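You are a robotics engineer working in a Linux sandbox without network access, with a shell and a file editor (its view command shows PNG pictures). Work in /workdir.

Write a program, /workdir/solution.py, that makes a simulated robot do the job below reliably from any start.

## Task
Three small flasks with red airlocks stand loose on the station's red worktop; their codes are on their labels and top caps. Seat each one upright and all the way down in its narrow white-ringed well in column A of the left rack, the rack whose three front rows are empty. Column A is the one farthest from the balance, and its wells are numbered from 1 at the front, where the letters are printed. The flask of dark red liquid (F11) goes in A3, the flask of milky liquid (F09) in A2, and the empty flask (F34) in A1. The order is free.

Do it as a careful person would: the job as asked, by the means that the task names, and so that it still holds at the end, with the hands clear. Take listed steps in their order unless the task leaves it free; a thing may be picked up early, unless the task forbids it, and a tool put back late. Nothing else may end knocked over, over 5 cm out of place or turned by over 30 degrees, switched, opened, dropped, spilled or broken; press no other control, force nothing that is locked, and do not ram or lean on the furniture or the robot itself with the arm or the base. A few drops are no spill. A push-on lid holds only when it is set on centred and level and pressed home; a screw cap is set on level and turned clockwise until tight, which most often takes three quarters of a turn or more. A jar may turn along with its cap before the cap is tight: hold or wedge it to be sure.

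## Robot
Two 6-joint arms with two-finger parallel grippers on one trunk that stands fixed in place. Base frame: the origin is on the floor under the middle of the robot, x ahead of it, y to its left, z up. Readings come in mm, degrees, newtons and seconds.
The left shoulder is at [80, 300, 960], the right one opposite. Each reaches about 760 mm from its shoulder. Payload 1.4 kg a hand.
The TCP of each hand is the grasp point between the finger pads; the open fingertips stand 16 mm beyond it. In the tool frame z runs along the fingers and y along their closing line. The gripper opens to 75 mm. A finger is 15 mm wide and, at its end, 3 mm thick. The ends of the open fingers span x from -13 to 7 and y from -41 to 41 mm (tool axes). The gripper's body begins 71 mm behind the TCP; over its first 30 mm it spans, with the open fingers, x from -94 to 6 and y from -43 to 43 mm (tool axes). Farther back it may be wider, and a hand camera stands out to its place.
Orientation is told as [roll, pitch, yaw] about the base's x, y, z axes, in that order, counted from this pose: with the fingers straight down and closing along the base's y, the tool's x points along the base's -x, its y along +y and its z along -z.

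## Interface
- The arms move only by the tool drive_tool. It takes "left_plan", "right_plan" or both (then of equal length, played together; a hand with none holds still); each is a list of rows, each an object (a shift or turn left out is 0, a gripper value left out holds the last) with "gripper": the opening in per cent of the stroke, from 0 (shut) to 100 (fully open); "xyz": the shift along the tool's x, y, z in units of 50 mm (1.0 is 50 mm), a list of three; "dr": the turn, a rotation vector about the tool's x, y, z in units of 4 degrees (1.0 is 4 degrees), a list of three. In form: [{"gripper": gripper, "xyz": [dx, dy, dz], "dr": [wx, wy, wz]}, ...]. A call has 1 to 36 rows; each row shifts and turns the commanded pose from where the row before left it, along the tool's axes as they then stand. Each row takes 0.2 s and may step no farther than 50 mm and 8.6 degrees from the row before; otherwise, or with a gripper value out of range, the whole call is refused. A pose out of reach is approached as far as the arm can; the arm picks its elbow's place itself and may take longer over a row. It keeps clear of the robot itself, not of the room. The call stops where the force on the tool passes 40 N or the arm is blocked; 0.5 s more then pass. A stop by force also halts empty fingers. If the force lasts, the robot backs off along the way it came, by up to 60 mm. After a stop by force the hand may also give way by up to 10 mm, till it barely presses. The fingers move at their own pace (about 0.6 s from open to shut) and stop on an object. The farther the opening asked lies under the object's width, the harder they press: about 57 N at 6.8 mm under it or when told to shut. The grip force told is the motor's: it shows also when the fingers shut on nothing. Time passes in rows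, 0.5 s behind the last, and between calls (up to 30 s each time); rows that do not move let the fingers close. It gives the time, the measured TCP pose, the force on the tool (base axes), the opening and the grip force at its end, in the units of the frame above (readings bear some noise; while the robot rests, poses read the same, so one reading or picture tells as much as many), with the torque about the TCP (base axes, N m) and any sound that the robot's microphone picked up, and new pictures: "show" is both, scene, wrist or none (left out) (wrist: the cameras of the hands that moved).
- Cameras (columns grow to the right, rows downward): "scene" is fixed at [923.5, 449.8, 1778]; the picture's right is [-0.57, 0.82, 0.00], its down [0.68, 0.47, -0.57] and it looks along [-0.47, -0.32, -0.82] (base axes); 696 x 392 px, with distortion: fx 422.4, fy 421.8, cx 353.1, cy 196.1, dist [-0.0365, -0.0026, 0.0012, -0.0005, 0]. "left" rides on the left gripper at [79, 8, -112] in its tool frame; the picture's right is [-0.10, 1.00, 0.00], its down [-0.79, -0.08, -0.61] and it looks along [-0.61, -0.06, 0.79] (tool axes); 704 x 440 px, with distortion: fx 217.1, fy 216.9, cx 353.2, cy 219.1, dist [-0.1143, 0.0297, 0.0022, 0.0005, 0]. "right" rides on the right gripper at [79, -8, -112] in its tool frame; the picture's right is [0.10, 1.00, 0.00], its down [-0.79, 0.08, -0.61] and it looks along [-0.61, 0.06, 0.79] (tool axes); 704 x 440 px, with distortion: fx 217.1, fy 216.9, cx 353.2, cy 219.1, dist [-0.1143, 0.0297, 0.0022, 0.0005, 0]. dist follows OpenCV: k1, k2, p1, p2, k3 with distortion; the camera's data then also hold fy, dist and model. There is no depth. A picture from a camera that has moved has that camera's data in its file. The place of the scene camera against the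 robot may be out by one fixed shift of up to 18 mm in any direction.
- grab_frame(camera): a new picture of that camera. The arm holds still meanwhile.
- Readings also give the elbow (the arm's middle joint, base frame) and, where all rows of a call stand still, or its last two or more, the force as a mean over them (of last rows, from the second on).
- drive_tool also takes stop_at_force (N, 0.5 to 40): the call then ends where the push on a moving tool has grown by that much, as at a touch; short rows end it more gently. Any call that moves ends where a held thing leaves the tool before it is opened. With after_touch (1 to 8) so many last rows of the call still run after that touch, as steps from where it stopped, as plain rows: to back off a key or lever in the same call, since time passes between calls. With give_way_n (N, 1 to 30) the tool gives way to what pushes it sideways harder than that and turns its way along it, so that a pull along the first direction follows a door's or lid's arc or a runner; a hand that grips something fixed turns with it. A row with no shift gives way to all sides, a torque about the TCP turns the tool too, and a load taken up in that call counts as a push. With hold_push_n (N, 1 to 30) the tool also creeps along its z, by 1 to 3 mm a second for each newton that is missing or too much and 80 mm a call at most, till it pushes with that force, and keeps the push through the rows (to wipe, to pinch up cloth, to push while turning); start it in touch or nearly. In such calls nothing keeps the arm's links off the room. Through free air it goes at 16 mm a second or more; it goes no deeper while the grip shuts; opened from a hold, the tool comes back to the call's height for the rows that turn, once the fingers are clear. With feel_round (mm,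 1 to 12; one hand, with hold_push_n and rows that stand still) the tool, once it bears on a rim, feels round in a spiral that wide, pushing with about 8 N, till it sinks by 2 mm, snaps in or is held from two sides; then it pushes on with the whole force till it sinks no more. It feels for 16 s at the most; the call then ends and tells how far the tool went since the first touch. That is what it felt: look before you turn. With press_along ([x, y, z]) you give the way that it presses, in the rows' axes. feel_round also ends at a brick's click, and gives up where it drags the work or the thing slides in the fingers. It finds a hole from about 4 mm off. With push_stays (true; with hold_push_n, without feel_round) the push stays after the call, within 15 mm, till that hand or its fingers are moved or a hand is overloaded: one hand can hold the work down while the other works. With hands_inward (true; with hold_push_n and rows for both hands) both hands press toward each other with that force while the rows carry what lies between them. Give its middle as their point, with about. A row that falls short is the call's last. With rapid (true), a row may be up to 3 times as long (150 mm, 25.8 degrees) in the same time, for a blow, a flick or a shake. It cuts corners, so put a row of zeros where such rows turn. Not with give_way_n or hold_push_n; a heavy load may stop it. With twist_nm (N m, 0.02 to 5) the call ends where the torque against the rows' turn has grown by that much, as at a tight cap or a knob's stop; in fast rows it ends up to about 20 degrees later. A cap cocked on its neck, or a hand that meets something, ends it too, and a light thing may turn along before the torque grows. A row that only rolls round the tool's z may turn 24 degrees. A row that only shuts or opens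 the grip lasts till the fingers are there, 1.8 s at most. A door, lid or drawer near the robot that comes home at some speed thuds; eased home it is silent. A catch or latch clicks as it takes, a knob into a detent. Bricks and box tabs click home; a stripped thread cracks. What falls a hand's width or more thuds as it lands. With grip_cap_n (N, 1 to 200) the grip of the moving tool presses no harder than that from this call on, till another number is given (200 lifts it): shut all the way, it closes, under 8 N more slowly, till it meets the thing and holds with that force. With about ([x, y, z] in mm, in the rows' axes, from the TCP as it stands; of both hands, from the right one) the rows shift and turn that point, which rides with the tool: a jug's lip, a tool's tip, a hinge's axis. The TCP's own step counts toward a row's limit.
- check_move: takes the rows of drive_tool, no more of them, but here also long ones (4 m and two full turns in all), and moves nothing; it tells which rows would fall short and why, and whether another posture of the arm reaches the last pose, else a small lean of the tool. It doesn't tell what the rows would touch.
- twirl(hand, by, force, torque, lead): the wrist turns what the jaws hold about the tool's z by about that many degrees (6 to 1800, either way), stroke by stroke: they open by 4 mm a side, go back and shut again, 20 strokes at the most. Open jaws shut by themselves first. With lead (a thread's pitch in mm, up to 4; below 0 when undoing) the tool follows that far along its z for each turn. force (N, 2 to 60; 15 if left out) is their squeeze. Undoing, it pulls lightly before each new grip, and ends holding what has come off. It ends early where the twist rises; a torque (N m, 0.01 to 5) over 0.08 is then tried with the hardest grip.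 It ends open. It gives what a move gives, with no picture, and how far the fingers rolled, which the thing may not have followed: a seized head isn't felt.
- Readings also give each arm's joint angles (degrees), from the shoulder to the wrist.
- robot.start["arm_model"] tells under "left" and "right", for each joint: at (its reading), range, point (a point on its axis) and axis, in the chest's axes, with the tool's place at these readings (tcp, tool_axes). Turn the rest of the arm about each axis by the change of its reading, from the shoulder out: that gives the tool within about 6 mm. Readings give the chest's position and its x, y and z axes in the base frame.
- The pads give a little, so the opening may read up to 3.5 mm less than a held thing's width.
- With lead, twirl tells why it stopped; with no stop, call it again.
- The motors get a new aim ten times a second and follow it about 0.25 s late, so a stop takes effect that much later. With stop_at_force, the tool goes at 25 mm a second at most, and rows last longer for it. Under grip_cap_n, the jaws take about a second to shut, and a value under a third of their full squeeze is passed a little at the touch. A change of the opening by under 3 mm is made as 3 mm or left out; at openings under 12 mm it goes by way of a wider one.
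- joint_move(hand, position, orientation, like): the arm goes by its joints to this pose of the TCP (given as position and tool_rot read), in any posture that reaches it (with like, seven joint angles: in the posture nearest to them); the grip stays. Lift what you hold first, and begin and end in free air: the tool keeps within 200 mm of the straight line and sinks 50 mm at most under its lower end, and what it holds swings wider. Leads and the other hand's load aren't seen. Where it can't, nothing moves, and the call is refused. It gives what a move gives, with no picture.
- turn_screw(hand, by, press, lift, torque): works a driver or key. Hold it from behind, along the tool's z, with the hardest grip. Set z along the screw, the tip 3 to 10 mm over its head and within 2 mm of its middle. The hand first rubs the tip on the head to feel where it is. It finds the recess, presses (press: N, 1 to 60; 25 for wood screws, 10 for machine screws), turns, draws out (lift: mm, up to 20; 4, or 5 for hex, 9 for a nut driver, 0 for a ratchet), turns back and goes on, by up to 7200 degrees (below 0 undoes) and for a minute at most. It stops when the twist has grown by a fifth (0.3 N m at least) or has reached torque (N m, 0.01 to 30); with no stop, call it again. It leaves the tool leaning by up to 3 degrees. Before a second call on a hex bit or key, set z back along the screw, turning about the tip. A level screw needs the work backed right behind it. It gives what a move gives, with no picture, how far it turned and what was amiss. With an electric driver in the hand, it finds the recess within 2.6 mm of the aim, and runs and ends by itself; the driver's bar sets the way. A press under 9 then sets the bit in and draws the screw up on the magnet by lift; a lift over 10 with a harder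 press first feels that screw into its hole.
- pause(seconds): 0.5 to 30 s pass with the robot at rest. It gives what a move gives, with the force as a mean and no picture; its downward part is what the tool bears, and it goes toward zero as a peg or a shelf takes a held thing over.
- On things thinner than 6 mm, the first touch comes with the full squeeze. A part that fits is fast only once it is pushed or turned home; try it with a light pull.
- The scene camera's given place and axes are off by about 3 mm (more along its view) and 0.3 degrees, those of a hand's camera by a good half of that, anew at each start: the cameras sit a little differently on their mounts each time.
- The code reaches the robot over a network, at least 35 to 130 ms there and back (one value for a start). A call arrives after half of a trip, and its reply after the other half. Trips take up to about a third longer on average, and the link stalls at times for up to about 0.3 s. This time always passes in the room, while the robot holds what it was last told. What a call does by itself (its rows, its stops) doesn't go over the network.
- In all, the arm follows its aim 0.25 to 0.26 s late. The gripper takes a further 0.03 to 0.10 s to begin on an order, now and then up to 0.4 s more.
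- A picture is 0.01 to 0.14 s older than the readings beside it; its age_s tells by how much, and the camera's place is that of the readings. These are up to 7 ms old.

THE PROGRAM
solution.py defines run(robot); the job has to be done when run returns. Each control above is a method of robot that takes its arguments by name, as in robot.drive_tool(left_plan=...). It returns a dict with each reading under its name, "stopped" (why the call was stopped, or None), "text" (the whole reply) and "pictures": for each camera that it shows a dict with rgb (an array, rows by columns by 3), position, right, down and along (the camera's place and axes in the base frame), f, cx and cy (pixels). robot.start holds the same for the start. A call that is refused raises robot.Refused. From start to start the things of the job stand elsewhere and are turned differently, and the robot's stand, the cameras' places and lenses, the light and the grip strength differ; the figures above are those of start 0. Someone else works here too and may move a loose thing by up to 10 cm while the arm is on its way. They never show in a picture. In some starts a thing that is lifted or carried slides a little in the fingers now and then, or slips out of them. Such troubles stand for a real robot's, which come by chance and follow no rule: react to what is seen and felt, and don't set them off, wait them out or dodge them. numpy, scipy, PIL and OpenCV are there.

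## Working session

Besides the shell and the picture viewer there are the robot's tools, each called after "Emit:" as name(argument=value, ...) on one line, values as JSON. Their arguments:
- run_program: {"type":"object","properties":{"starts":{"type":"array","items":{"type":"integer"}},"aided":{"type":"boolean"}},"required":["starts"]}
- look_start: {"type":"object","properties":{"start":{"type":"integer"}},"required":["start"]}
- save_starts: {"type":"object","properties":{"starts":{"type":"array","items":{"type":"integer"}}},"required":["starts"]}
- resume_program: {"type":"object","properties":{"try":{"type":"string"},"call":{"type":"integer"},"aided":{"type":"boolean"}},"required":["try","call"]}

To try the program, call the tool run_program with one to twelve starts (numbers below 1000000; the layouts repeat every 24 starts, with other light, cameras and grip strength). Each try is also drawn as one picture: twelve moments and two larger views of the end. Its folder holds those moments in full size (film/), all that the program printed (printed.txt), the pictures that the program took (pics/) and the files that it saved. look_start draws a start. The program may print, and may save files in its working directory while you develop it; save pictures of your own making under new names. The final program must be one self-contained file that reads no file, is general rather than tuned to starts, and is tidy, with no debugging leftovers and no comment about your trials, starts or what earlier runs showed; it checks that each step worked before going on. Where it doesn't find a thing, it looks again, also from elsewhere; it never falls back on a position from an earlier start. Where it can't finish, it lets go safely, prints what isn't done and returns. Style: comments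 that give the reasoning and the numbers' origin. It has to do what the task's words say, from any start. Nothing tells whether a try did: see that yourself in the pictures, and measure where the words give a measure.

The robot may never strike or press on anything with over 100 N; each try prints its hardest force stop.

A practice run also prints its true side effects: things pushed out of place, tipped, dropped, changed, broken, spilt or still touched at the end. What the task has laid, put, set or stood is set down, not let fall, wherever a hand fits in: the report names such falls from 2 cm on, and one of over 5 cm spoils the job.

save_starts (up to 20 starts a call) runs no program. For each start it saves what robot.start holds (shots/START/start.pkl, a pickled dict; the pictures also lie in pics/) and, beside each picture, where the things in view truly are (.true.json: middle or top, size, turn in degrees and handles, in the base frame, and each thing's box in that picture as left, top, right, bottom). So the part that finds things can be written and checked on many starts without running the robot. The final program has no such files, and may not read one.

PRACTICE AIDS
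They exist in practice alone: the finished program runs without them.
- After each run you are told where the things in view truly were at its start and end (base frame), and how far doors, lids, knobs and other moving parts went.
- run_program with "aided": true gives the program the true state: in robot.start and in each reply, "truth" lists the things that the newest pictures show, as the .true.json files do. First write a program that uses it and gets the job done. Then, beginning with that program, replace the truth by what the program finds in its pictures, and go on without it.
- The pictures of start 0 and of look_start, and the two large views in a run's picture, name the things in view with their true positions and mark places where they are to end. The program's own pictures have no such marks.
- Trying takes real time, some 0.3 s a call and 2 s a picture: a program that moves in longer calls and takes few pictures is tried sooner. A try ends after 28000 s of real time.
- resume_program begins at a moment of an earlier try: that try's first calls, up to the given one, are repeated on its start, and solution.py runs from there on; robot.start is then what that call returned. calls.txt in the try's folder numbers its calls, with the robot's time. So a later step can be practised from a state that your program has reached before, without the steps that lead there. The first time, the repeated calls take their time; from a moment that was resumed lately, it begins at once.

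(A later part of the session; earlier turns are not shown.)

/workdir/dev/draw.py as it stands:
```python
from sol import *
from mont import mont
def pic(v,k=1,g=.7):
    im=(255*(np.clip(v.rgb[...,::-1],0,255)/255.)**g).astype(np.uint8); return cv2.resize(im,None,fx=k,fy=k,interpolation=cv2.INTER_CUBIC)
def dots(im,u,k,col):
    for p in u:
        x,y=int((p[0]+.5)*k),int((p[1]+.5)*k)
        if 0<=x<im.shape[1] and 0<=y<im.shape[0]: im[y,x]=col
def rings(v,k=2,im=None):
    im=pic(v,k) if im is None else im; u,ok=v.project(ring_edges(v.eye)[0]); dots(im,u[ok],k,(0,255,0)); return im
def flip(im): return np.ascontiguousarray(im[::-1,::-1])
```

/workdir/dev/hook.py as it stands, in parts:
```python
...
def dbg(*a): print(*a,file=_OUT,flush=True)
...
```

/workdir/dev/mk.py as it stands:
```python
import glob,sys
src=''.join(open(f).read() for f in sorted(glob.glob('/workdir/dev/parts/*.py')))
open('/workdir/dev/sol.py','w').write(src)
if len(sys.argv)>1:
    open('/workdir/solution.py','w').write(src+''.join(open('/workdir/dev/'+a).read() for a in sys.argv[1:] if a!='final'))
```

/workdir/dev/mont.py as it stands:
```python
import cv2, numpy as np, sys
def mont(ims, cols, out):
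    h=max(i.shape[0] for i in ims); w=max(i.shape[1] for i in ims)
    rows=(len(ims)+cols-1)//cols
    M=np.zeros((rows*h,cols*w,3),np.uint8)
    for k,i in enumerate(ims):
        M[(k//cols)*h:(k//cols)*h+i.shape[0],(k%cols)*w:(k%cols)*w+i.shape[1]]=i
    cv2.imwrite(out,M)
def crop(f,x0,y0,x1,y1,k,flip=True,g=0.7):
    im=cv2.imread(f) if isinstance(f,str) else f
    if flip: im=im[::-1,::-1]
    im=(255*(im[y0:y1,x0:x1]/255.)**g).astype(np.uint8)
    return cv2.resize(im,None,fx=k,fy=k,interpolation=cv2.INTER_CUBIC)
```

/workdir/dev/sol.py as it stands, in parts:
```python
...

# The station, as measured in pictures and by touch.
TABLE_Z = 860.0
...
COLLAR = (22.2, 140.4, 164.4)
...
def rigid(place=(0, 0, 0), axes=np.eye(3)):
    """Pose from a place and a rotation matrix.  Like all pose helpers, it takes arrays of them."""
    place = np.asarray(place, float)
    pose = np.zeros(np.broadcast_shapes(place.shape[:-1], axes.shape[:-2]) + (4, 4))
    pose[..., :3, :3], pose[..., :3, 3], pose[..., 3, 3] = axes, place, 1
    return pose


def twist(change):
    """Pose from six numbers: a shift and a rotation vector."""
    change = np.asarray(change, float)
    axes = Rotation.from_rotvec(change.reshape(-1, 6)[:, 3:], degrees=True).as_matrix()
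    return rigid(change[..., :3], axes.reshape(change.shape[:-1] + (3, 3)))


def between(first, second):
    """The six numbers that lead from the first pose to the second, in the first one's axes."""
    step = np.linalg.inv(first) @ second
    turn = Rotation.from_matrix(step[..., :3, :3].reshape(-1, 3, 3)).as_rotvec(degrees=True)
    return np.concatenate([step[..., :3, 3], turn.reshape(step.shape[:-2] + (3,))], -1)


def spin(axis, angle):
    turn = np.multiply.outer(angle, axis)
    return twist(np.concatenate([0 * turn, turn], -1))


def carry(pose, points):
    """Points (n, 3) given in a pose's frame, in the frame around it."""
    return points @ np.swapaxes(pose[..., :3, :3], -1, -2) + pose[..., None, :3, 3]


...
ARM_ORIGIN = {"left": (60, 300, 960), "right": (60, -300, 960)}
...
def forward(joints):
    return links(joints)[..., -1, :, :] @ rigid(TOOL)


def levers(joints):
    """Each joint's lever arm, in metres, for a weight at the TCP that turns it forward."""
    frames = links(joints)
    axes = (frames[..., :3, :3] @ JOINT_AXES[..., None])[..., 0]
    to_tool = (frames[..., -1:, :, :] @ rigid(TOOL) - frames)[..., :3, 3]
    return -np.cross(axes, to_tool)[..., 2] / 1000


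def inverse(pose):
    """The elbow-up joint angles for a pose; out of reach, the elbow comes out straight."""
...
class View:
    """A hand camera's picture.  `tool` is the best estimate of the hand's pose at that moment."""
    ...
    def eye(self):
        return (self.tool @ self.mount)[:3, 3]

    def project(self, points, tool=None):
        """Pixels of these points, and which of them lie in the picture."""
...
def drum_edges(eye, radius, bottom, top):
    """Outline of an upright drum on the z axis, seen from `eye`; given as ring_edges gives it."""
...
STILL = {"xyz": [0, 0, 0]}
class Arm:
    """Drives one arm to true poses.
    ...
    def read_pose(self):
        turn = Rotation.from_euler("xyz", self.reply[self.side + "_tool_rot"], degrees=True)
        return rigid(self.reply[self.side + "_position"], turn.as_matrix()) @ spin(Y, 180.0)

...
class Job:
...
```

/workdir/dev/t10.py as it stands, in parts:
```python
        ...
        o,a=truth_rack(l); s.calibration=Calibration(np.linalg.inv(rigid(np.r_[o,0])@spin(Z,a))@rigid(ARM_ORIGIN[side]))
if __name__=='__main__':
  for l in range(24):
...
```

Emit:
run_program(starts=[0,1,2,3], aided=true)

```text
start 0: the program ran to its end; ended at 198 s after 127 calls; force stops 0; side effects: none; picture: runs/014_start0/film.png
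truly, at the start (base frame, mm): small fermentation flask middle [516.0, -97.0, 939.0], turned -30.0 degrees; left rack well A3 top [659.0, 430.0, 893.0], turned -45.0 degrees; small fermentation flask middle [407.0, 46.0, 939.0], turned -70.0 degrees; left rack well A2 top [596.0, 367.0, 893.0], turned -45.0 degrees; small fermentation flask middle [379.0, 195.0, 939.0], turned 19.0 degrees; left rack well A1 top [533.0, 304.0, 893.0], turned -45.0 degrees; left coolant valve middle [416.0, 390.0, 890.0], turned to 0.0 degrees (shut 0.0, open 90.0); airlock middle [375.0, 206.0, 1041.0], turned 19.0 degrees; vent cap middle [375.0, 206.0, 1076.0], turned 19.0 degrees; left rack cable middle [500.0, 433.0, 907.0]; airlock middle [522.0, -88.0, 1041.0], turned -30.0 degrees; airlock middle [417.0, 49.0, 1044.0], turned -70.0 degrees; vent cap middle [522.0, -88.0, 1077.0], turned -30.0 degrees; vent cap middle [417.0, 49.0, 1082.0], turned -70.0 degrees
truly, at the end (base frame, mm): small fermentation flask middle [661.0, 418.0, 972.0], turned -3.0 degrees; small fermentation flask middle [593.0, 356.0, 972.0], turned -27.0 degrees; left rack well A2 top [596.0, 367.0, 893.0], turned -45.0 degrees; small fermentation flask middle [542.0, 293.0, 972.0], turned 36.0 degrees; left rack well A1 top [533.0, 304.0, 893.0], turned -45.0 degrees; vent cap middle [535.0, 302.0, 1109.0], turned 36.0 degrees; airlock middle [535.0, 302.0, 1074.0], turned 36.0 degrees; vent cap middle [598.0, 366.0, 1115.0], turned -27.0 degrees; airlock middle [598.0, 366.0, 1077.0], turned -27.0 degrees; left coolant valve middle [416.0, 390.0, 890.0], turned to 0.0 degrees (shut 0.0, open 90.0); left rack cable middle [500.0, 433.0, 907.0]; vent cap middle [662.0, 430.0, 1110.0], turned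 -3.0 degrees; airlock middle [662.0, 430.0, 1074.0], turned -3.0 degrees; vent cap middle [722.0, 492.0, 1113.0], turned 158.0 degrees
truly, parts that move: left coolant valve turns from 0 (shut) to 90 (open) degrees: 0 at the start, 0 to 0 on the way, 0 at the end; balance tare key slides from 0 (shut) to 2 (open) mm: -0 at the start, -0 to -0 on the way, -0 at the end; balance power key slides from 0 (shut) to 2 (open) mm: -0 at the start, -0 to -0 on the way, -0 at the end

start 1: the program ran to its end; ended at 206 s after 131 calls; force stops 0; side effects: none; picture: runs/014_start1/film.png
truly, at the start (base frame, mm): small fermentation flask middle [582.0, -63.0, 939.0], turned -2.0 degrees; small fermentation flask middle [423.0, 100.0, 939.0], turned 46.0 degrees; left rack well A2 top [596.0, 367.0, 893.0], turned -45.0 degrees; small fermentation flask middle [345.0, 178.0, 939.0], turned 113.0 degrees; left rack well A1 top [533.0, 304.0, 893.0], turned -45.0 degrees; airlock middle [334.0, 173.0, 1041.0], turned 113.0 degrees; vent cap middle [334.0, 173.0, 1076.0], turned 113.0 degrees; left rack cable middle [500.0, 433.0, 907.0]; airlock middle [415.0, 108.0, 1044.0], turned 46.0 degrees; vent cap middle [415.0, 108.0, 1082.0], turned 46.0 degrees; airlock middle [582.0, -52.0, 1041.0], turned -2.0 degrees; vent cap middle [582.0, -52.0, 1077.0], turned -2.0 degrees
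truly, at the end (base frame, mm): small fermentation flask middle [667.0, 421.0, 972.0], turned 34.0 degrees; left rack well A3 top [659.0, 430.0, 893.0], turned -45.0 degrees; small fermentation flask middle [606.0, 362.0, 972.0], turned 48.0 degrees; left rack well A2 top [596.0, 367.0, 893.0], turned -45.0 degrees; small fermentation flask middle [543.0, 311.0, 972.0], turned 139.0 degrees; left rack well A1 top [533.0, 304.0, 893.0], turned -45.0 degrees; vent cap middle [536.0, 303.0, 1109.0], turned 139.0 degrees; airlock middle [536.0, 303.0, 1074.0], turned 139.0 degrees; vent cap middle [597.0, 369.0, 1115.0], turned 48.0 degrees; airlock middle [597.0, 369.0, 1077.0], turned 48.0 degrees; left coolant valve middle [416.0, 390.0, 890.0], turned to 0.0 degrees (shut 0.0, open 90.0); left rack cable middle [500.0, 433.0, 907.0]; vent cap middle [661.0, 430.0, 1110.0], turned 34.0 degrees; airlock middle [661.0, 430.0, 1074.0], turned 34.0 degrees
truly, parts that move: left coolant valve turns from 0 (shut) to 90 (open) degrees: 0 at the start, 0 to 0 on the way, 0 at the end; balance tare key slides from 0 (shut) to 2 (open) mm: -0 at the start, -0 to -0 on the way, -0 at the end; balance power key slides from 0 (shut) to 2 (open) mm: -0 at the start, -0 to -0 on the way, -0 at the end

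start 2: the program ran to its end; ended at 63 s after 42 calls; force stops 0; side effects: flask ra4/cap is still touched; picture: runs/014_start2/film.png
truly, at the start (base frame, mm): small fermentation flask middle [543.0, -49.0, 939.0], turned -64.0 degrees; small fermentation flask middle [424.0, 9.0, 939.0], turned -109.0 degrees; small fermentation flask middle [291.0, 165.0, 939.0], turned -165.0 degrees; airlock middle [294.0, 154.0, 1041.0], turned -165.0 degrees; left rack cable middle [500.0, 433.0, 907.0]; vent cap middle [294.0, 154.0, 1076.0], turned -165.0 degrees; airlock middle [553.0, -44.0, 1041.0], turned -64.0 degrees; airlock middle [435.0, 5.0, 1044.0], turned -109.0 degrees; vent cap middle [553.0, -44.0, 1077.0], turned -64.0 degrees; vent cap middle [435.0, 5.0, 1082.0], turned -109.0 degrees
truly, at the end (base frame, mm): small fermentation flask middle [645.0, 417.0, 1031.0], turned 17.0 degrees; small fermentation flask middle [424.0, 9.0, 939.0], turned -109.0 degrees; small fermentation flask middle [291.0, 165.0, 939.0], turned -165.0 degrees; left rack well A1 top [533.0, 304.0, 893.0], turned -45.0 degrees; airlock middle [650.0, 430.0, 1133.0], turned 17.0 degrees; vent cap middle [653.0, 431.0, 1168.0], turned 17.0 degrees; vent cap middle [722.0, 492.0, 1113.0], turned 158.0 degrees; airlock middle [722.0, 492.0, 1076.0], turned 158.0 degrees; vent cap middle [785.0, 431.0, 1110.0], turned 153.0 degrees; airlock middle [785.0, 431.0, 1074.0], turned 153.0 degrees; small fermentation flask middle [727.0, 503.0, 972.0], turned 158.0 degrees; vent cap middle [785.0, 556.0, 1111.0], turned 156.0 degrees; airlock middle [785.0, 556.0, 1075.0], turned 156.0 degrees; small fermentation flask middle [790.0, 441.0, 972.0],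 turned 153.0 degrees; vent cap middle [848.0, 367.0, 1113.0], turned 154.0 degrees; vent cap middle [848.0, 493.0, 1116.0], turned 155.0 degrees
truly, parts that move: left coolant valve turns from 0 (shut) to 90 (open) degrees: 0 at the start, 0 to 0 on the way, 0 at the end; balance tare key slides from 0 (shut) to 2 (open) mm: -0 at the start, -0 to -0 on the way, -0 at the end; balance power key slides from 0 (shut) to 2 (open) mm: -0 at the start, -0 to -0 on the way, -0 at the end
the left arm stopped: stopped in row 2 (left hand): the arm was blocked; the commanded pose is now the measured one

start 3: the program ran to its end; ended at 159 s after 98 calls; force stops 0; side effects: flask ld4/cap is still touched; picture: runs/014_start3/film.png
truly, at the start (base frame, mm): small fermentation flask middle [619.0, 14.0, 939.0], turned -57.0 degrees; small fermentation flask middle [502.0, 44.0, 939.0], turned -8.0 degrees; left rack well A2 top [596.0, 367.0, 893.0], turned -45.0 degrees; small fermentation flask middle [429.0, 166.0, 939.0], turned 65.0 degrees; left rack well A1 top [533.0, 304.0, 893.0], turned -45.0 degrees; airlock middle [419.0, 170.0, 1041.0], turned 65.0 degrees; left rack cable middle [500.0, 433.0, 907.0]; vent cap middle [419.0, 170.0, 1076.0], turned 65.0 degrees; airlock middle [503.0, 55.0, 1044.0], turned -8.0 degrees; vent cap middle [503.0, 55.0, 1082.0], turned -8.0 degrees; airlock middle [629.0, 21.0, 1041.0], turned -57.0 degrees; vent cap middle [629.0, 21.0, 1077.0], turned -57.0 degrees
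truly, at the end (base frame, mm): small fermentation flask middle [662.0, 420.0, 972.0], turned 11.0 degrees; small fermentation flask middle [595.0, 356.0, 974.0], turned 17.0 degrees; left rack well A2 top [596.0, 367.0, 893.0], turned -45.0 degrees; small fermentation flask middle [429.0, 166.0, 939.0], turned 65.0 degrees; left rack well A1 top [533.0, 304.0, 893.0], turned -45.0 degrees; airlock middle [588.0, 366.0, 1078.0], turned 17.0 degrees; vent cap middle [586.0, 366.0, 1116.0], turned 17.0 degrees; airlock middle [660.0, 431.0, 1074.0], turned 11.0 degrees; vent cap middle [660.0, 431.0, 1110.0], turned 11.0 degrees; left rack cable middle [500.0, 433.0, 907.0]; airlock middle [722.0, 492.0, 1076.0], turned 158.0 degrees; vent cap middle [722.0, 492.0, 1113.0], turned 158.0 degrees; airlock middle [785.0, 431.0, 1074.0], turned 153.0 degrees; small fermentation flask middle [727.0, 503.0, 972.0], turned 158.0 degrees; vent cap middle [785.0, 431.0, 1110.0], turned 153.0 degrees; small fermentation flask middle [790.0, 441.0, 972.0], turned 153.0 degrees
truly, parts that move: left coolant valve turns from 0 (shut) to 90 (open) degrees: 0 at the start, 0 to 0 on the way, 0 at the end; balance tare key slides from 0 (shut) to 2 (open) mm: -0 at the start, -0 to -0 on the way, -0 at the end; balance power key slides from 0 (shut) to 2 (open) mm: -0 at the start, -0 to -0 on the way, -0 at the end
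F09 is not where it was
F09 sticks in its well
```

```bash
cd /workdir; cat > dev/d.sh <<'EOF'
#!/bin/bash
# d.sh run from to : compact debug view
awk -v a=$2 -v b=$3 '/^ *[0-9]+ [lr] t/{n=$1} n>=a&&n<=b' /workdir/runs/$1/dbg.txt | grep -v plan_route | sed -e 's/  */ /g' -e 's/\[ /[/g' -e 's/ \]/]/g' -e 's/ trim \[[^]]*\]//' -e 's/ sd \[[^]]*\]//' | cut -c1-${4:-200}
EOF
chmod +x dev/d.sh; dev/d.sh 014_start2 20 42; echo; dev/d.sh 014_start3 84 98
```

```text
 20 l t34 step/take n1 at [-213.2 -216.8 1117.2] h-114 p24.6 miss [-2.1 -0.7 -0.3] e [0.2 -1.1 2.1 -1.4 0.3 -0.2] w75.0
 rack None
 spot_flasks [([-250.0, -274.0, 860.0], [62.0])]
 measure_flask [-242.3 -260.3 858.9] change [7.7 13.7 -1.1 0. 0. 0.] share 0.45
 21 l t36 step/take n6 at [-231.5 -239.9 1068.3] h-114 p25.0 miss [-0.6 1.4 4.4] e [0.2 0.4 -1.6 1.4 0.2 0.1] w75.0
 22 l t36 step/take n2 at [-231.5 -239.9 1068.3] h-114 p25.0 miss [-0.6 1.4 4.4] e [0.2 0.4 -1.6 1.4 0.2 0.1] w75.0
 23 l t37 step/take n1 at [-231.5 -239.8 1068.2] h-114 p25.0 miss [-0.6 1.3 4.3] e [0.2 0.4 -1.6 1.3 0.2 0.1] w75.0
 rack None
 measure_flask [-245.2 -261.4 859.6] change [-2.9 -1. 0.7 0. -0. -0.] share 0.56
 24 l t39 step/take n5 at [-243.1 -260.8 1011.4] h-114 p25.1 miss [-1.3 1.7 -0.6] e [0.2 0.1 -0.1 0.2 0.2 0.2] w75.0
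 25 l t40 step/take n2 at [-243.2 -260.7 1011.4] h-114 p25.1 miss [-1.4 1.6 -0.7] e [0.3 0.1 -0.1 0.3 0.3 0.2] w75.0
 26 l t41 step/take n1 at [-243.3 -260.7 1011.] h-114 p25.1 miss [-1.3 1.5 -1.] e [0.2 0.1 0. 0.1 0.2 0.2] w75.0
 rack None
 measure_flask [-245.6 -258.7 859.6] change [-0.4 2.6 0. -0. 0. 0.] share 0.62
 27 l t42 step/take n2 at [-245.2 -258.6 1003.1] h-114 p25.9 miss [-0.3 0.3 -9.] e [-0.1 0.6 0.4 -0. -0.4 -0.] w75.0
 28 l t43 step/take n2 at [-245.3 -258.5 1003.1] h-114 p25.9 miss [-0.3 0.2 -9.] e [-0.1 0.6 0.4 -0. -0.5 -0.] w75.0
 29 l t44 step/take n1 at [-245.8 -259.1 1012.7] h-114 p24.7 miss [0.4 0. 0.7] e [-0. -0.2 0.5 -0.8 -0.1 -0.1] w75.0
 30 l t44 step/take n2 at [-245.8 -259.1 1012.6] h-114 p24.7 miss [0.5 -0. 0.6] e [-0. -0.2 0.5 -0.8 -0.1 -0.1] w75.0
 31 l t46 step/take n2 at [-246.1 -259.6 1015.6] h-114 p24.6 miss [1. -0. 3.6] e [-0.1 -0.2 -0. -0.4 -0.2 -0.3] w42.2
 32 l t47 step/take/check_hold n1 at [-245.2 -258.9 859.6] h-114 p24.6 miss [2.1 0.5 3.5] e [-0.1 -0.3 -0. -0.4 -0.2 -0.3] w42.2
 rack None
 measure_flask [-245.3 -259.2 861.1] change [0.4 -0. 1.5 -0. -0. -0.] share 0.35
 33 l t49 step/take n7 at [-242.8 -258.9 903.3] h-114 p24.8 miss [0.8 2.7 5.8] e [-0. -0.1 -1. 0.6 -0.2 0.4] w42.2
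 34 l t50 step/take/check_hold n1 at [-242.9 -259. 903.] h-114 p24.8 miss [0.9 2.7 5.5] e [0. 0. -1.1 0.7 -0. 0.4] w42.2
 rack None
 measure_flask [-242.9 -259. 903.] change [0. 0. 0. -0. 0. 0.] share 0.00
 35 l t56 step/insert/travel n27 at [179.3 -3.3 984.5] h-33 p23.5 miss [2.9 -2.1 10.] e [-0.3 0.1 -1.7 0.5 -0.2 0.] w42.2
 36 l t57 step/insert/travel n2 at [179.4 -3.2 984.1] h-33 p23.5 miss [2.9 -1.9 9.6] e [-0.3 0. -1.5 0.4 -0.2 0.1] w42.2
 37 l t58 step/insert/check_hold n1 at [179.3 -3.3 984.] h-33 p23.5 miss [2.9 -2. 9.5] e [-0.2 -0. -1.4 0.4 -0.1 0.1] w42.2
 rack n130 innov [-3.7 3.2 -3.2 0.1 0.1 0.7]
 measure_flask [181. -0.1 987.1] change [0.8 -0.2 -0.1 -0. 0. -0.] share 0.35
 38 l t59 step/insert n2 at [171.3 3.6 964.] h-33 p26.2 miss [-4.5 -0.6 -10.4] e [-0.3 0.6 0.4 0.6 -0.4 0.2] w42.2
 39 l t60 step/insert n2 at [171.3 3.6 963.9] h-33 p26.2 miss [-4.5 -0.6 -10.5] e [-0.3 0.5 0.4 0.6 -0.4 0.2] w42.2
 40 l t61 step/insert n1 at [174.5 1.2 973.] h-33 p24.8 miss [-0.6 -0.9 -1.5] e [-0. 0. 0.1 0. 0.1 -0.1] w42.2
 41 l t62 step/insert n2 at [155.7 13.1 950.9] h-33 p29.7 miss [0. 0. 0.] e [0. 0. 0. 0. 0. 0.] w42.2 STOP stopped in row 2 (left hand): the arm was blocked; the commanded pose is now the measured one
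 42 l t63 n1 at [155.7 13. 950.8] h-33 p29.7 miss [-0. -0.1 -0.1] e [-0. -0. 0.1 -0. -0. -0.] w42.2
 rack n221 innov [-2. 1.3 0.5 0.1 0. 0.2]

 84 l t137 step/take n2 at [-194.8 -157. 1016.2] h-63 p35.0 miss [0.1 -0.1 0.1] e [0.1 -0. 0. -0. 0.3 0.1] w42.8
 85 l t137 step/take/check_hold n1 at [-195.1 -157. 863.6] h-63 p35.0 miss [0.1 -0.4 0.1] e [0.1 -0. 0. -0. 0.3 0.1] w42.8
 TRUE-model: foot [-2.7 -1.4 -3.1] collar [-2.6 -0.5 -3.1] tilt [0. 0.5] foot at [-197.6 -155.3 860.5]
 rack n136 innov [1.6 -1.5 -1.6 0.3 0.1 0.1]
 measure_flask [-195.6 -156.8 863.5] change [0. 0. -0. -0. 0. 0.] share 0.00
 86 l t140 step/take n7 at [-193.9 -156.7 908.4] h-63 p34.7 miss [0.9 1.1 5.1] e [0.1 -0.2 -0.7 0.6 0. 0.1] w42.8
 87 l t140 step/take/check_hold n1 at [-193.9 -156.7 908.6] h-63 p34.7 miss [0.9 1.1 5.3] e [0.1 -0.2 -0.8 0.6 -0.1 0.] w42.8
 TRUE-model: foot [-2. -0.7 -4.1] collar [-1.8 -0.8 -4.1] tilt [-0.2 -0.] foot at [-195.4 -155.3 904.5]
 rack n218 innov [1.1 -1.3 0.7 0.3 0.2 0.3]
 measure_flask [-189.8 -166.7 909.9] change [10.5 -0.5 2.1 -0. -0. 0.] share 0.33
 88 l t145 step/insert/travel n17 at [89.5 1.7 977.4] h-37 p34.8 miss [-0.5 1.6 2.9] e [0.1 -0.2 -0.3 0.3 -0.3 -0.1] w42.8
 89 l t146 step/insert/travel n2 at [89.6 1.7 977.6] h-37 p34.8 miss [-0.5 1.7 3.1] e [0.1 -0.2 -0.4 0.3 -0.3 -0.1] w42.8
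 90 l t147 step/insert/check_hold n1 at [89.6 1.7 977.6] h-37 p34.8 miss [-0.5 1.7 3.1] e [0.1 -0.2 -0.4 0.3 -0.3 -0.1] w42.8
 TRUE-model: foot [-10.7 -1.8 -4.1] collar [-10.8 -0.9 -4.1] tilt [-0.2 0.2] foot at [80. 6.8 973.5]
 rack n286 innov [-0.1 -2.7 -2.1 0.1 0. 0.1]
 measure_flask [89. 1.7 977.5] change [0.3 -0.1 -0.6 -0. -0. 0.] share 0.33
 91 l t148 step/insert n2 at [87.1 0.7 974.1] h-37 p35.0 miss [1.2 -0.6 -0.4] e [-0.2 0.2 -0.2 -0. -0.2 0.2] w42.8
 92 l t149 step/insert n2 at [87.6 1.9 973.5] h-37 p35.1 miss [0.8 0.7 -0.9] e [-0. 0.2 -0.2 -0. -0.1 0.2] w42.8
 93 l t152 step/insert/enter n8 at [95.7 -4.4 941.3] h-37 p32.6 miss [11.1 0.5 13.8] e [-0. -0.3 -1. -1.2 -0.1 0.2] w42.8
 94 l t154 step/insert/enter n9 at [94.8 -5.1 937.8] h-37 p32.9 miss [13.7 -0.6 10.4] e [-0.1 0.6 -1.7 -1.1 -0. 0.1] w42.8
 95 l t156 step/insert n7 at [97.5 -5.3 902.8] h-37 p32.7 miss [12. 0.9 13.9] e [0. -0.1 -1.2 -0.9 -0.2 0.1] w42.8
 96 l t157 step/insert n4 at [97.6 -5.8 899.] h-37 p32.5 miss [11.4 0.6 8.9] e [-0. -0.3 0.2 -2.1 -0.2 0.1] w42.8
 97 l t158 step/insert/check_hold n1 at [97.8 -5.5 898.9] h-37 p32.5 miss [11.4 0.9 8.9] e [0. -0.3 0.2 -2.2 -0.1 0.1] w42.8
 TRUE-model: foot [-11.4 -0.7 -4.3] collar [-11.1 -0.1 -4.3] tilt [-2.3 0.1] foot at [88.3 0.8 894.6]
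 rack n232 innov [0. -1.1 -1.2 0.1 0.1 0.1]
 measure_flask [97.4 -5.3 899.1] change [-0.1 0.2 0.2 -0. 0. 0.] share 0.40
 98 l t159 n1 at [97.4 -5.3 899.1] h-37 p32.5 miss [11.4 0.9 8.8] e [0. -0.3 0.2 -2.2 -0.1 0.1] w42.8
 TRUE-model: foot [-11. -0.7 -4.5] collar [-10.7 -0. -4.5] tilt [-2.3 0.1] foot at [88.3 0.8 894.6]
 rack n229 innov [-0.1 -1.1 -0.5 0.1 0.1 0.1]
```

```bash
cd /workdir/dev; python - <<'EOF'
import pickle
from sol import *
np.set_printoptions(precision=1,suppress=True,linewidth=200)
for run,idx in (('014_start2',range(32,42)),('012_start0',range(3,10)),('014_start0',range(28,42))):
    L=pickle.load(open(f'../runs/{run}/log.pkl','rb')); print(run)
    for i in idx:
        e=L[i]; cmd=e['aim']+e['trim']+Arm.SLACK*e['way']-e['load']*Arm.COMPLIANCE*levers(e['aim'])
        d=between(forward(e['q']),forward(cmd))
        print(i+1,e['n'],'q',e['q'],'cmd-q',cmd-e['q'],'lag %.1f %.1f'%(np.linalg.norm(d[:3]),np.linalg.norm(d[3:])),e['r']['left_ft_force'],e['r']['stopped'] and 'STOP')
L=pickle.load(open(f'../runs/014_start2/log.pkl','rb'))
print(L[40]['r']['text'][-900:]); print(L[39]['r']['text'][-500:])
EOF
```

```text
014_start2
33 7 q [-28.8  35.6  59.7  22.1  34.5  21.8] cmd-q [-0.2 -0.9 -1.4 -3.2  1.1 -0.1] lag 31.8 5.6 [4.6, -0.1, -1.7] None
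34 1 q [-28.7  35.7  59.6  22.2  34.6  21.8] cmd-q [-0.2 -1.  -1.3 -3.2  0.9 -0.1] lag 32.1 5.6 [-2.6, 1.2, -4.8] None
35 27 q [12.  34.4 44.3 29.8 -1.7  1.6] cmd-q [ 0.3 -1.1 -0.8 -4.6 -0.1 -0.3] lag 35.6 6.5 [7.4, 1.7, 1.0] None
36 2 q [12.  34.4 44.5 29.7 -1.7  1.6] cmd-q [ 0.3 -1.  -1.  -4.4 -0.1 -0.3] lag 36.0 6.5 [1.0, 0.2, -2.1] None
37 1 q [12.1 34.4 44.5 29.6 -1.6  1.6] cmd-q [ 0.4 -1.  -0.3 -4.6 -0.1 -0.3] lag 31.4 6.0 [0.9, 0.6, -2.4] None
38 2 q [11.8 33.5 49.3 28.3 -2.1  1.2] cmd-q [ 0.2 -2.9 -1.3 -4.9  0.2 -0.4] lag 58.5 9.1 [10.5, 2.3, 0.9] None
39 2 q [11.8 33.5 49.3 28.3 -2.1  1.2] cmd-q [ 0.2 -2.9 -1.4 -4.8  0.2 -0.4] lag 58.6 9.1 [9.5, 1.8, 0.6] None
40 1 q [12.  33.  49.  27.7 -1.6  1. ] cmd-q [ 0.3 -2.7 -2.1 -4.6  0.4 -0.3] lag 61.1 9.3 [10.3, 1.1, -0.2] None
41 2 q [12.  33.7 49.6 31.5 -1.7  1. ] cmd-q [ 0.3 -2.6 -1.9 -4.3  0.5 -0.3] lag 56.9 8.8 [-1.9, 0.1, -2.6] STOP
42 1 q [12.  33.6 49.6 31.5 -1.7  1. ] cmd-q [ 0.3 -2.6 -2.  -4.3  0.5 -0.3] lag 57.0 8.8 [-1.2, -1.6, -2.2] None
012_start0
4 9 q [13.  30.7 65.1 16.6  1.8  0.8] cmd-q [ 0.3 -2.4 -1.3 -4.4  0.5  0.2] lag 51.8 8.1 [13.7, 3.5, 1.2] None
5 6 q [13.1 36.3 49.1 32.1  1.9  0.9] cmd-q [ 0.2 -2.7 -3.5 -5.7  0.4  0.1] lag 75.3 11.9 [-8.7, -1.6, -14.3] None
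6 2 q [13.1 34.9 51.5 30.4  1.8  0.9] cmd-q [ 0.1 -3.7 -3.3 -5.6  0.5  0.1] lag 83.9 12.6 [-8.2, -2.2, -15.0] None
7 2 q [13.1 35.  51.5 30.5  1.8  0.8] cmd-q [ 0.2 -3.7 -3.2 -5.6  0.5  0.1] lag 83.6 12.6 [-0.1, 0.2, -10.3] None
8 1 q [13.1 34.9 50.8 31.8  1.9  0.8] cmd-q [ 0.2 -4.4 -4.4 -7.7  0.5  0.1] lag 107.7 16.5 [-11.1, -3.6, -19.0] None
9 2 q [13.1 34.8 50.8 31.9  1.9  0.8] cmd-q [ 0.2 -4.4 -4.3 -7.8  0.5  0.1] lag 107.3 16.5 [-4.5, -2.2, -15.3] None
10 1 q [13.1 35.1 51.2 33.3  1.9  0.9] cmd-q [ 0.2 -3.6 -3.6 -6.   0.4  0.1] lag 86.0 13.2 [-3.7, -0.9, -4.2] STOP
014_start0
29 1 q [-46.7  33.7  73.8   9.  -27.3 -15.4] cmd-q [-0.2  0.2  0.5 -0.2 -0.1 -0.1] lag 5.6 0.5 [0.2, -0.7, 2.2] None
30 7 q [-46.6  33.6  64.1  18.7 -27.2 -15.8] cmd-q [-0.1 -2.1 -1.6 -3.4 -0.6 -0.1] lag 45.8 7.2 [-2.6, 3.0, -6.9] None
31 1 q [-46.7  33.6  63.9  18.8 -27.3 -15.9] cmd-q [-0.1 -2.2 -1.5 -3.5 -0.5 -0.1] lag 45.5 7.2 [-0.7, 2.5, -5.6] None
32 26 q [12.7 38.2 40.7 33.4  1.2  0.2] cmd-q [-0.  -1.  -1.3 -3.9  0.2  0.5] lag 35.6 6.3 [-14.9, -3.0, -13.5] None
33 2 q [12.7 38.3 40.7 33.5  1.2  0.2] cmd-q [-0.  -1.1 -1.2 -4.   0.2  0.5] lag 35.4 6.3 [-6.9, -1.1, -7.9] None
34 1 q [12.7 38.3 40.6 33.5  1.2  0.2] cmd-q [-0.1 -1.1 -0.8 -4.3  0.2  0.6] lag 33.8 6.2 [-7.0, -1.9, -8.2] None
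35 2 q [12.7 37.9 42.6 32.4  1.2  0.5] cmd-q [ 0.1 -3.2  0.3 -5.2  0.2  0.4] lag 50.6 8.1 [9.8, 1.2, 2.0] None
36 2 q [12.7 37.9 42.6 32.4  1.2  0.5] cmd-q [ 0.1 -3.2  0.3 -5.2  0.2  0.4] lag 50.7 8.1 [9.3, 2.0, 0.5] None
37 8 q [12.9 30.8 62.2 17.7  1.6  0.9] cmd-q [-0.1 -1.2 -0.4 -4.9 -0.  -0.1] lag 34.5 6.4 [6.6, 0.7, 2.3] None
38 9 q [12.8 31.1 63.9 17.2  1.3  0.5] cmd-q [-0.1 -2.3 -0.8 -4.8 -0.2 -0.1] lag 48.0 7.8 [9.0, 2.7, -1.9] None
39 7 q [12.8 31.4 71.5  9.2  1.3  0.5] cmd-q [-0.1 -1.1  0.  -5.5 -0.2 -0.2] lag 33.0 6.6 [0.1, 1.1, -1.7] None
40 4 q [12.8 31.5 72.1  8.8  1.3  0.6] cmd-q [-0.1  0.3  1.3 -1.2 -0.2 -0.2] lag 9.2 0.4 [2.9, 0.6, 5.3] None
41 1 q [12.8 31.5 72.   8.8  1.3  0.6] cmd-q [-0.2  0.3  1.3 -1.3 -0.2 -0.2] lag 9.4 0.4 [2.6, 0.9, 5.1] None
42 2 q [12.9 31.4 71.9  8.9  1.4  0.6] cmd-q [-0.2  0.4  1.4 -1.4 -0.3 -0.3] lag 10.2 0.4 [0.8, -0.5, -0.8] None
 1127.6]
left_tool_rot: [3.9, -65.2, 9.6]
left_ft_force: [-1.9, 0.1, -2.6]
left_mean force: [5.06, 0.51, -2.4]
left_wrist_torque: [0.03, -0.05, 0.03]
left_width: 42.2
left_gripper_force: 52.8
left_joint angles: [-12.0, 33.6, 0.0, 49.6, 31.5, 91.7, -1.0]
left_elbow: [222.9, 335.1, 1180.2]
right_position: [317.2, -300.6, 1202.9]
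right_tool_rot: [0.3, -42.6, -0.5]
right_ft_force: [0.2, -0.6, 1.6]
right_mean force: [0.01, 0.34, -0.29]
right_wrist_torque: [0.0, 0.03, 0.02]
right_width: 75.0
right_gripper_force: 0.1
right_joint angles: [-0.3, -12.5, 0.0, 66.7, 83.2, 89.9, 0.2]
right_elbow: [22.9, -300.1, 1218.1]
left joints allow a turn about the tool's z of: [110.0, -120.0]
chest position: [-0.2, 0.0, 960.3]
chest axes: [[1.0, 0.0, -0.0001], [0.0, 1.0, -0.0001], [0.0001, 0.0001, 1.0]]
stops so far: 1
stopped in row 2 (left hand): the arm was blocked; the commanded pose is now the measured one
left_elbow: [220.9, 334.0, 1180.9]
right_position: [317.1, -300.8, 1202.9]
right_tool_rot: [0.3, -42.6, -0.6]
right_ft_force: [0.1, 0.4, -0.6]
right_wrist_torque: [0.01, -0.03, 0.03]
right_width: 75.0
right_gripper_force: 0.1
right_joint angles: [-0.3, -12.5, 0.0, 66.7, 83.2, 89.8, 0.2]
right_elbow: [22.9, -300.1, 1218.1]
left joints allow a turn about the tool's z of: [110.0, -120.0]
chest position: [-0.1, 0.1, 960.3]
chest axes: [[1.0, 0.0, -0.0001], [0.0, 1.0, -0.0001], [0.0001, 0.0001, 1.0]]
```

```bash
cd /workdir/dev; cat > t12.py <<'EOF'
import pickle,sys
from sol import *
from draw import *
np.set_printoptions(precision=1,suppress=True,linewidth=200)
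def view(e):
    r=e['r']; sd=e['side']
    rp=rigid(r[sd+'_position'],Rotation.from_euler('xyz',r[sd+'_tool_rot'],degrees=True).as_matrix())@spin(Y,180.)
    v=View(r['pictures'][sd],rp); v.tool=e['pose']; return v
if __name__=='__main__':
    ims=[]
    for a in sys.argv[2:]:
        run,idx=a.split(':'); L=pickle.load(open(f'../runs/{run}/log.pkl','rb'))
        for i in idx.split(','):
            e=L[int(i)-1]; v=view(e); im=pic(v,4,.6)
            if e['ih'] is not None:
                F=v.tool@e['ih']; eye=carry(np.linalg.inv(F),v.eye[None])[0]
                for part in (COLLAR,):
                    u,ok=v.project(carry(F,drum_edges(eye,*part)[0]))
                    for p in u: cv2.circle(im,(int((p[0]+.5)*4),int((p[1]+.5)*4)),1,(0,255,0),-1)
            im=flip(im)[4*130:4*300,4*290:4*410].copy(); cv2.putText(im,f'{run[-6:]} {i}',(5,15),0,.5,(0,255,255),1); ims.append(im)
    mont(ims,3,sys.argv[1])
EOF
grep -n check_hold ../runs/014_start0/dbg.txt | cut -c1-60; python t12.py a.png 014_start3:85,87,90 014_start2:32,34,37
```

```text
54: 29 l t45 step/take/check_hold n1 at [-283.3 -269.8  859.
59: 31 l t48 step/take/check_hold n1 at [-288.8 -264.1  904.
66: 34 l t56 step/insert/check_hold n1 at [178.4   0.3 977.7
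76: 41 l t67 step/insert/check_hold n1 at [177.    1.5 891. 
134: 70 l t110 step/take/check_hold n1 at [-260.6  -97.6  86
139: 72 l t113 step/take/check_hold n1 at [-260.8  -95.4  90
146: 75 l t121 step/insert/check_hold n1 at [ 88.6  -0.4 979
157: 83 l t131 step/insert/check_hold n1 at [ 87.2   0.6 892
212:110 l t172 step/take/check_hold n1 at [-180.4   43.2  86
217:112 l t174 step/take/check_hold n1 at [-181.8   45.6  89
224:115 l t180 step/insert/check_hold n1 at [ -2.   -3.2 973
233:121 l t188 step/insert/check_hold n1 at [ -0.7   1.8 893
```

View /workdir/dev/a.png

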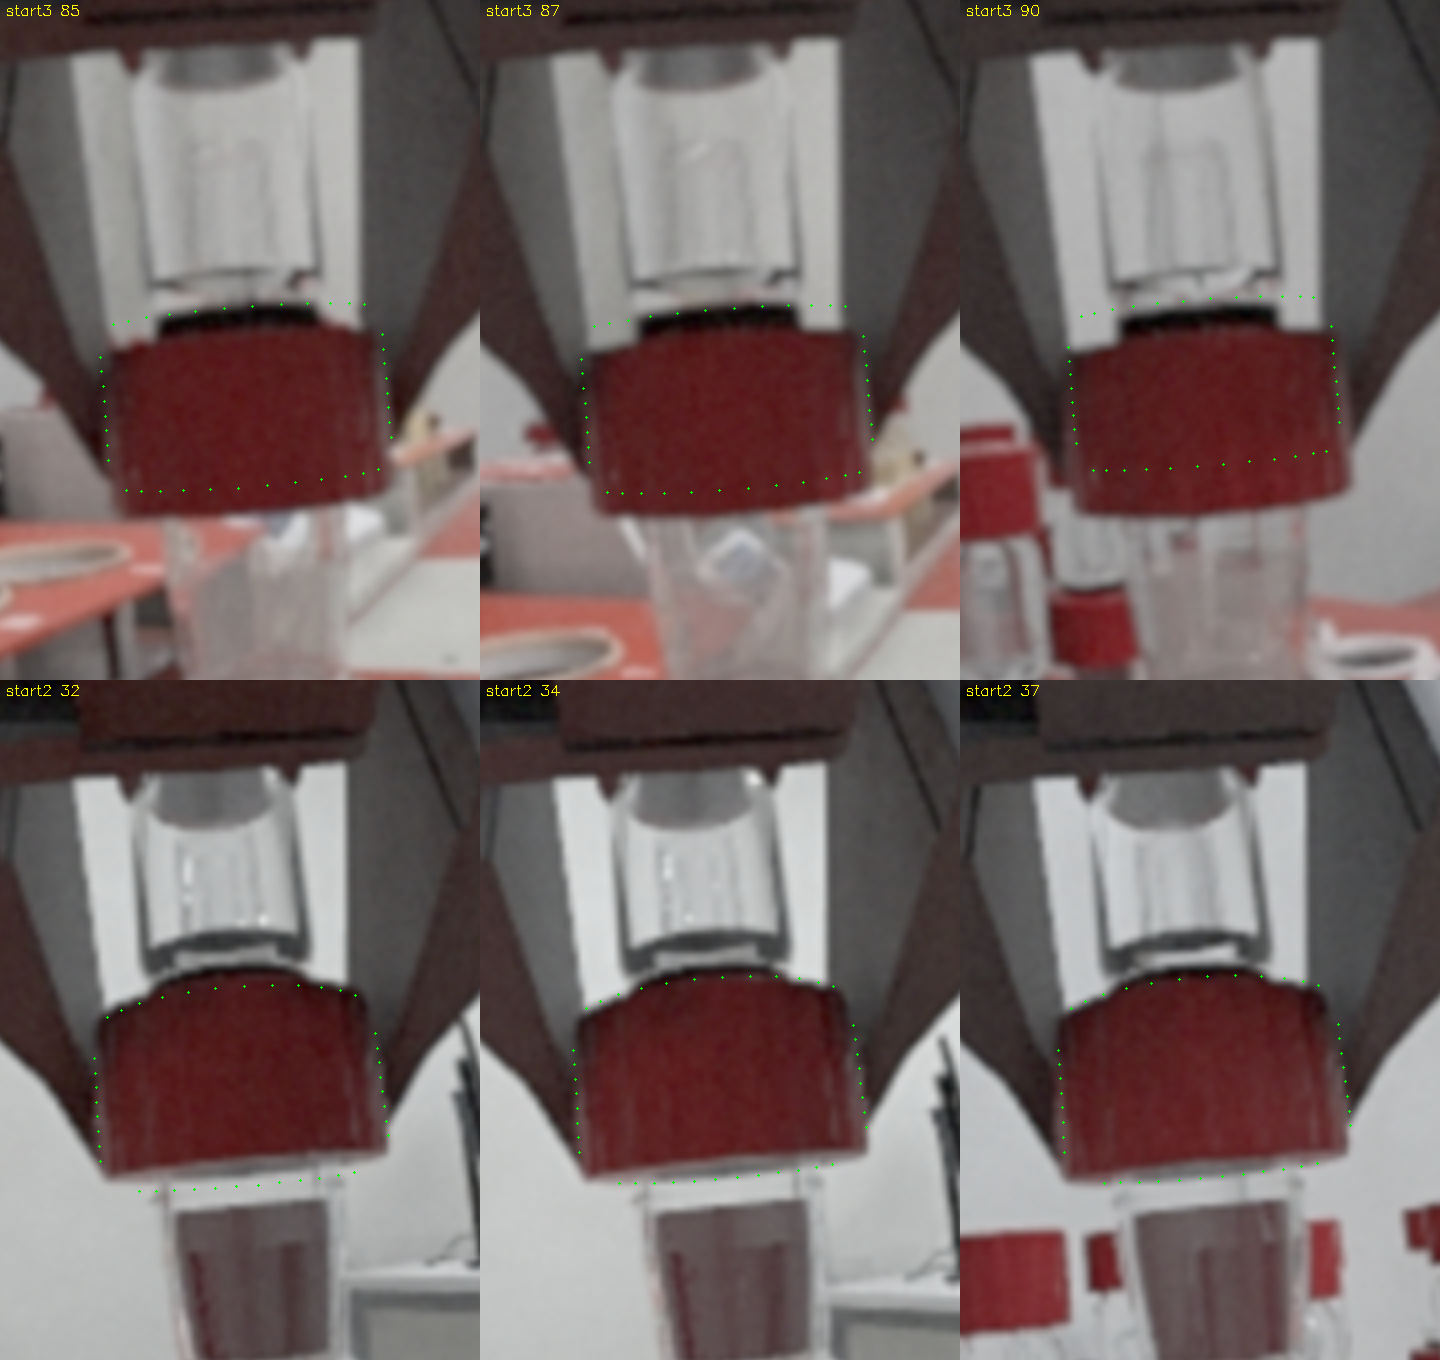

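```bash
cd /workdir; cat > dev/e3.py <<'EOF'

def _run(robot):
    J=Job(robot); a=J.left
    def show(t): print(t,'cmd-q',inverse(a.command)-a.joints,'pos',a.read_pose[:3,3],a.reply['stopped'],a.reply['time_s'])
    def go(P,n):
        rows=[]
        for k in range(n):
            row=between(a.command,P)/(n-k); rows.append({"xyz": (row[:3] / 50).tolist(), "dr": (row[3:] / 4).tolist()}); a.command=a.command@twist(row)
        a.reply=robot.drive_tool(left_plan=rows)
    show('start')
    P=a.command.copy()
    go(rigid([-20,0,100])@P@spin(Y,-8),8); show('up'); go(rigid([-20,0,80])@P@spin(Y,-8),4); show('down')
    r=robot.check_move(left_plan=[STILL]); print(r['text'][:400] if isinstance(r,dict) else r)
    def jm(P):
        W=rigid(ARM_ORIGIN['left'])@P
        a.reply=robot.joint_move(hand='left',position=W[:3,3].tolist(),orientation=Rotation.from_matrix((W@spin(Y,180.))[:3,:3]).as_euler('xyz',degrees=True).tolist(),like=a.reply['left_joint angles'])
        a.command=P
    jm(a.command); show('jm'); print(a.reply['text'][-300:])
    go(a.command,1); show('still')
    P=a.command.copy(); go(rigid([0,0,-20])@P,4); show('down'); go(rigid([0,0,20])@P,8); show('up')
    for n in (1,1,1,2,4,8): go(a.command,n); show(f'still{n} {np.linalg.norm((a.command-forward(a.joints))[:3,3]):.1f}')
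EOF
python dev/mk.py hook.py e3.py
```

```text
(no output)
```

Emit:
resume_program(try="014_start2", call=41)

```text
start 2: the program ran to its end; ended at 78 s after 13 calls; force stops 0; side effects: flask ra4/cap is still touched; picture: runs/015_start2/film.png
truly, at the start (base frame, mm): small fermentation flask middle [543.0, -49.0, 939.0], turned -64.0 degrees; small fermentation flask middle [424.0, 9.0, 939.0], turned -109.0 degrees; small fermentation flask middle [291.0, 165.0, 939.0], turned -165.0 degrees; airlock middle [294.0, 154.0, 1041.0], turned -165.0 degrees; left rack cable middle [500.0, 433.0, 907.0]; vent cap middle [294.0, 154.0, 1076.0], turned -165.0 degrees; airlock middle [553.0, -44.0, 1041.0], turned -64.0 degrees; airlock middle [435.0, 5.0, 1044.0], turned -109.0 degrees; vent cap middle [553.0, -44.0, 1077.0], turned -64.0 degrees; vent cap middle [435.0, 5.0, 1082.0], turned -109.0 degrees
truly, at the end (base frame, mm): small fermentation flask middle [624.0, 415.0, 1096.0], turned 16.0 degrees; small fermentation flask middle [424.0, 9.0, 939.0], turned -109.0 degrees; small fermentation flask middle [291.0, 165.0, 939.0], turned -165.0 degrees; left rack well A1 top [533.0, 304.0, 893.0], turned -45.0 degrees; airlock middle [624.0, 428.0, 1198.0], turned 16.0 degrees; vent cap middle [722.0, 492.0, 1113.0], turned 158.0 degrees; airlock middle [722.0, 492.0, 1076.0], turned 158.0 degrees; vent cap middle [785.0, 431.0, 1110.0], turned 153.0 degrees; airlock middle [785.0, 431.0, 1074.0], turned 153.0 degrees; vent cap middle [785.0, 556.0, 1111.0], turned 156.0 degrees; airlock middle [785.0, 556.0, 1075.0], turned 156.0 degrees; vent cap middle [848.0, 367.0, 1113.0], turned 154.0 degrees; vent cap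 middle [848.0, 493.0, 1116.0], turned 155.0 degrees; small fermentation flask middle [727.0, 503.0, 972.0], turned 158.0 degrees; airlock middle [848.0, 367.0, 1076.0], turned 154.0 degrees; airlock middle [848.0, 493.0, 1077.0], turned 155.0 degrees
truly, parts that move: balance tare key slides from 0 (shut) to 2 (open) mm: -0 at the start, -0 to -0 on the way, -0 at the end; balance power key slides from 0 (shut) to 2 (open) mm: -0 at the start, -0 to -0 on the way, -0 at the end
start cmd-q [ 0. -0.  0. -0.  0.  0.] pos [ 647.8  430.7 1127.7] stopped in row 2 (left hand): the arm was blocked; the commanded pose is now the measured one 62.5
up cmd-q [ 0.3  3.2 -7.3  3.   0.5  0.2] pos [ 625.   428.2 1218. ] None 64.8
down cmd-q [-0.   0.2 -4.2  1.3 -0.2  0.2] pos [ 629.9  430.5 1183.3] None 66.1
every row is in reach
jm cmd-q [ 0.  -0.3 -2.3 -3.  -0.1 -0. ] pos [ 623.   429.  1176.4] None 67.0
st_torque: [0.03, 0.02, -0.01]
right_width: 75.0
right_gripper_force: 0.0
right_joint angles: [-0.3, -12.5, 0.0, 66.7, 83.2, 89.9, 0.2]
right_elbow: [23.0, -299.9, 1218.0]
chest position: [-0.1, 0.0, 960.3]
chest axes: [[1.0, 0.0, -0.0001], [0.0, 1.0, -0.0001], [0.0001, 0.0001, 1.0]]
stops so far: 1
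still cmd-q [ 0.1 -0.4 -2.  -3.3 -0.  -0. ] pos [ 622.8  428.9 1175.9] None 67.8
down cmd-q [ 0.  -2.3 -0.9 -4.1 -0.1 -0. ] pos [ 626.5  430.  1143.5] None 69.2
up cmd-q [ 0.   0.5 -4.8 -1.7 -0.1 -0. ] pos [ 625.3  429.6 1192. ] None 71.3
still1 34.9 cmd-q [ 0.1  0.2 -4.1 -2.1 -0.  -0. ] pos [ 625.1  429.4 1192.9] None 72.1
still1 34.9 cmd-q [ 0.   0.2 -4.1 -2.1 -0.1 -0. ] pos [ 625.1  429.5 1192.9] None 72.9
still1 34.8 cmd-q [ 0.   0.2 -4.  -2.2 -0.1 -0. ] pos [ 625.1  429.5 1193. ] None 73.6
still2 34.7 cmd-q [ 0.   0.4 -4.5 -1.8 -0.1 -0. ] pos [ 625.1  429.5 1193.1] None 74.6
still4 32.3 cmd-q [ 0.   0.3 -3.8 -2.2 -0.1 -0. ] pos [ 624.4  429.6 1195.6] None 76.0
still8 32.2 cmd-q [-0.   0.2 -3.6 -2.3 -0.1 -0. ] pos [ 624.4  429.7 1195.7] None 78.2
```

```bash
cd /workdir/dev; python - <<'EOF'
import pickle,glob
from sol import *
np.set_printoptions(precision=2,suppress=True,linewidth=200)
for f in sorted(glob.glob('../runs/014_start*/log.pkl')):
    L=[e for e in pickle.load(open(f,'rb')) if e['side']=='left']; print(f)
    D=[[] for _ in range(6)]
    for p,e,n in zip(L,L[1:],L[2:]):
        if e['n']<4 or 'enter' in e['tag'] or e['r']['stopped'] or (e['tag'].endswith('insert') and e['pose'][2,3]<1100) or 'release' in e['tag']: continue
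        q=n['q'] if n['n']<=2 and np.allclose(n['aim'],e['aim']) else e['q']
        cmd=e['aim']+e['trim']+Arm.SLACK*e['way']-e['load']*Arm.COMPLIANCE*levers(e['aim'])
        for j in range(6):
            if abs(q[j]-p['q'][j])>1.5 and q[2]>45: D[j].append((cmd[j]-q[j],1,e['way'][j],-e['load']*levers(q)[j]))
    for j in range(6):
        d=np.array(D[j]); A=d[:,1:] if 0<j<4 else d[:,1:3]; x=np.linalg.lstsq(A,d[:,0],rcond=None)[0]; print('  J',j+1,len(d),x,'rms %.2f'%np.std(A@x-d[:,0]))
EOF
```

```text
../runs/014_start0/log.pkl
  J 1 11 [-0.    0.18] rms 0.24
  J 2 18 [0.03 0.32 0.41] rms 0.24
  J 3 20 [-0.05  0.48  0.99] rms 0.38
  J 4 21 [-0.09  0.48  5.55] rms 0.28
  J 5 4 [-0.21  0.26] rms 0.10
  J 6 3 [-0.08  0.16] rms 0.12
../runs/014_start1/log.pkl
  J 1 10 [0.17 0.  ] rms 0.32
  J 2 20 [-0.11  0.41  0.63] rms 0.26
  J 3 21 [0.08 0.59 0.96] rms 0.31
  J 4 21 [-0.05  0.62  6.43] rms 0.27
  J 5 5 [0.06 0.28] rms 0.24
  J 6 5 [0.03 0.25] rms 0.16
../runs/014_start2/log.pkl
  J 1 4 [-0.13  0.13] rms 0.09
  J 2 4 [-0.04  0.73  0.  ] rms 0.42
  J 3 6 [-0.06  1.02  0.19] rms 0.60
  J 4 6 [0.13 0.38 6.45] rms 0.63
  J 5 3 [-0.26  0.26] rms 0.10
  J 6 2 [-0.07  0.07] rms 0.12
../runs/014_start3/log.pkl
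  J 1 12 [0.05 0.22] rms 0.12
  J 2 16 [0.2  0.32 0.62] rms 0.21
  J 3 18 [-0.07  0.37  1.  ] rms 0.27
  J 4 18 [-0.03  0.47  6.06] rms 0.28
  J 5 8 [-0.01  0.34] rms 0.05
  J 6 6 [0.07 0.41] rms 0.06
```

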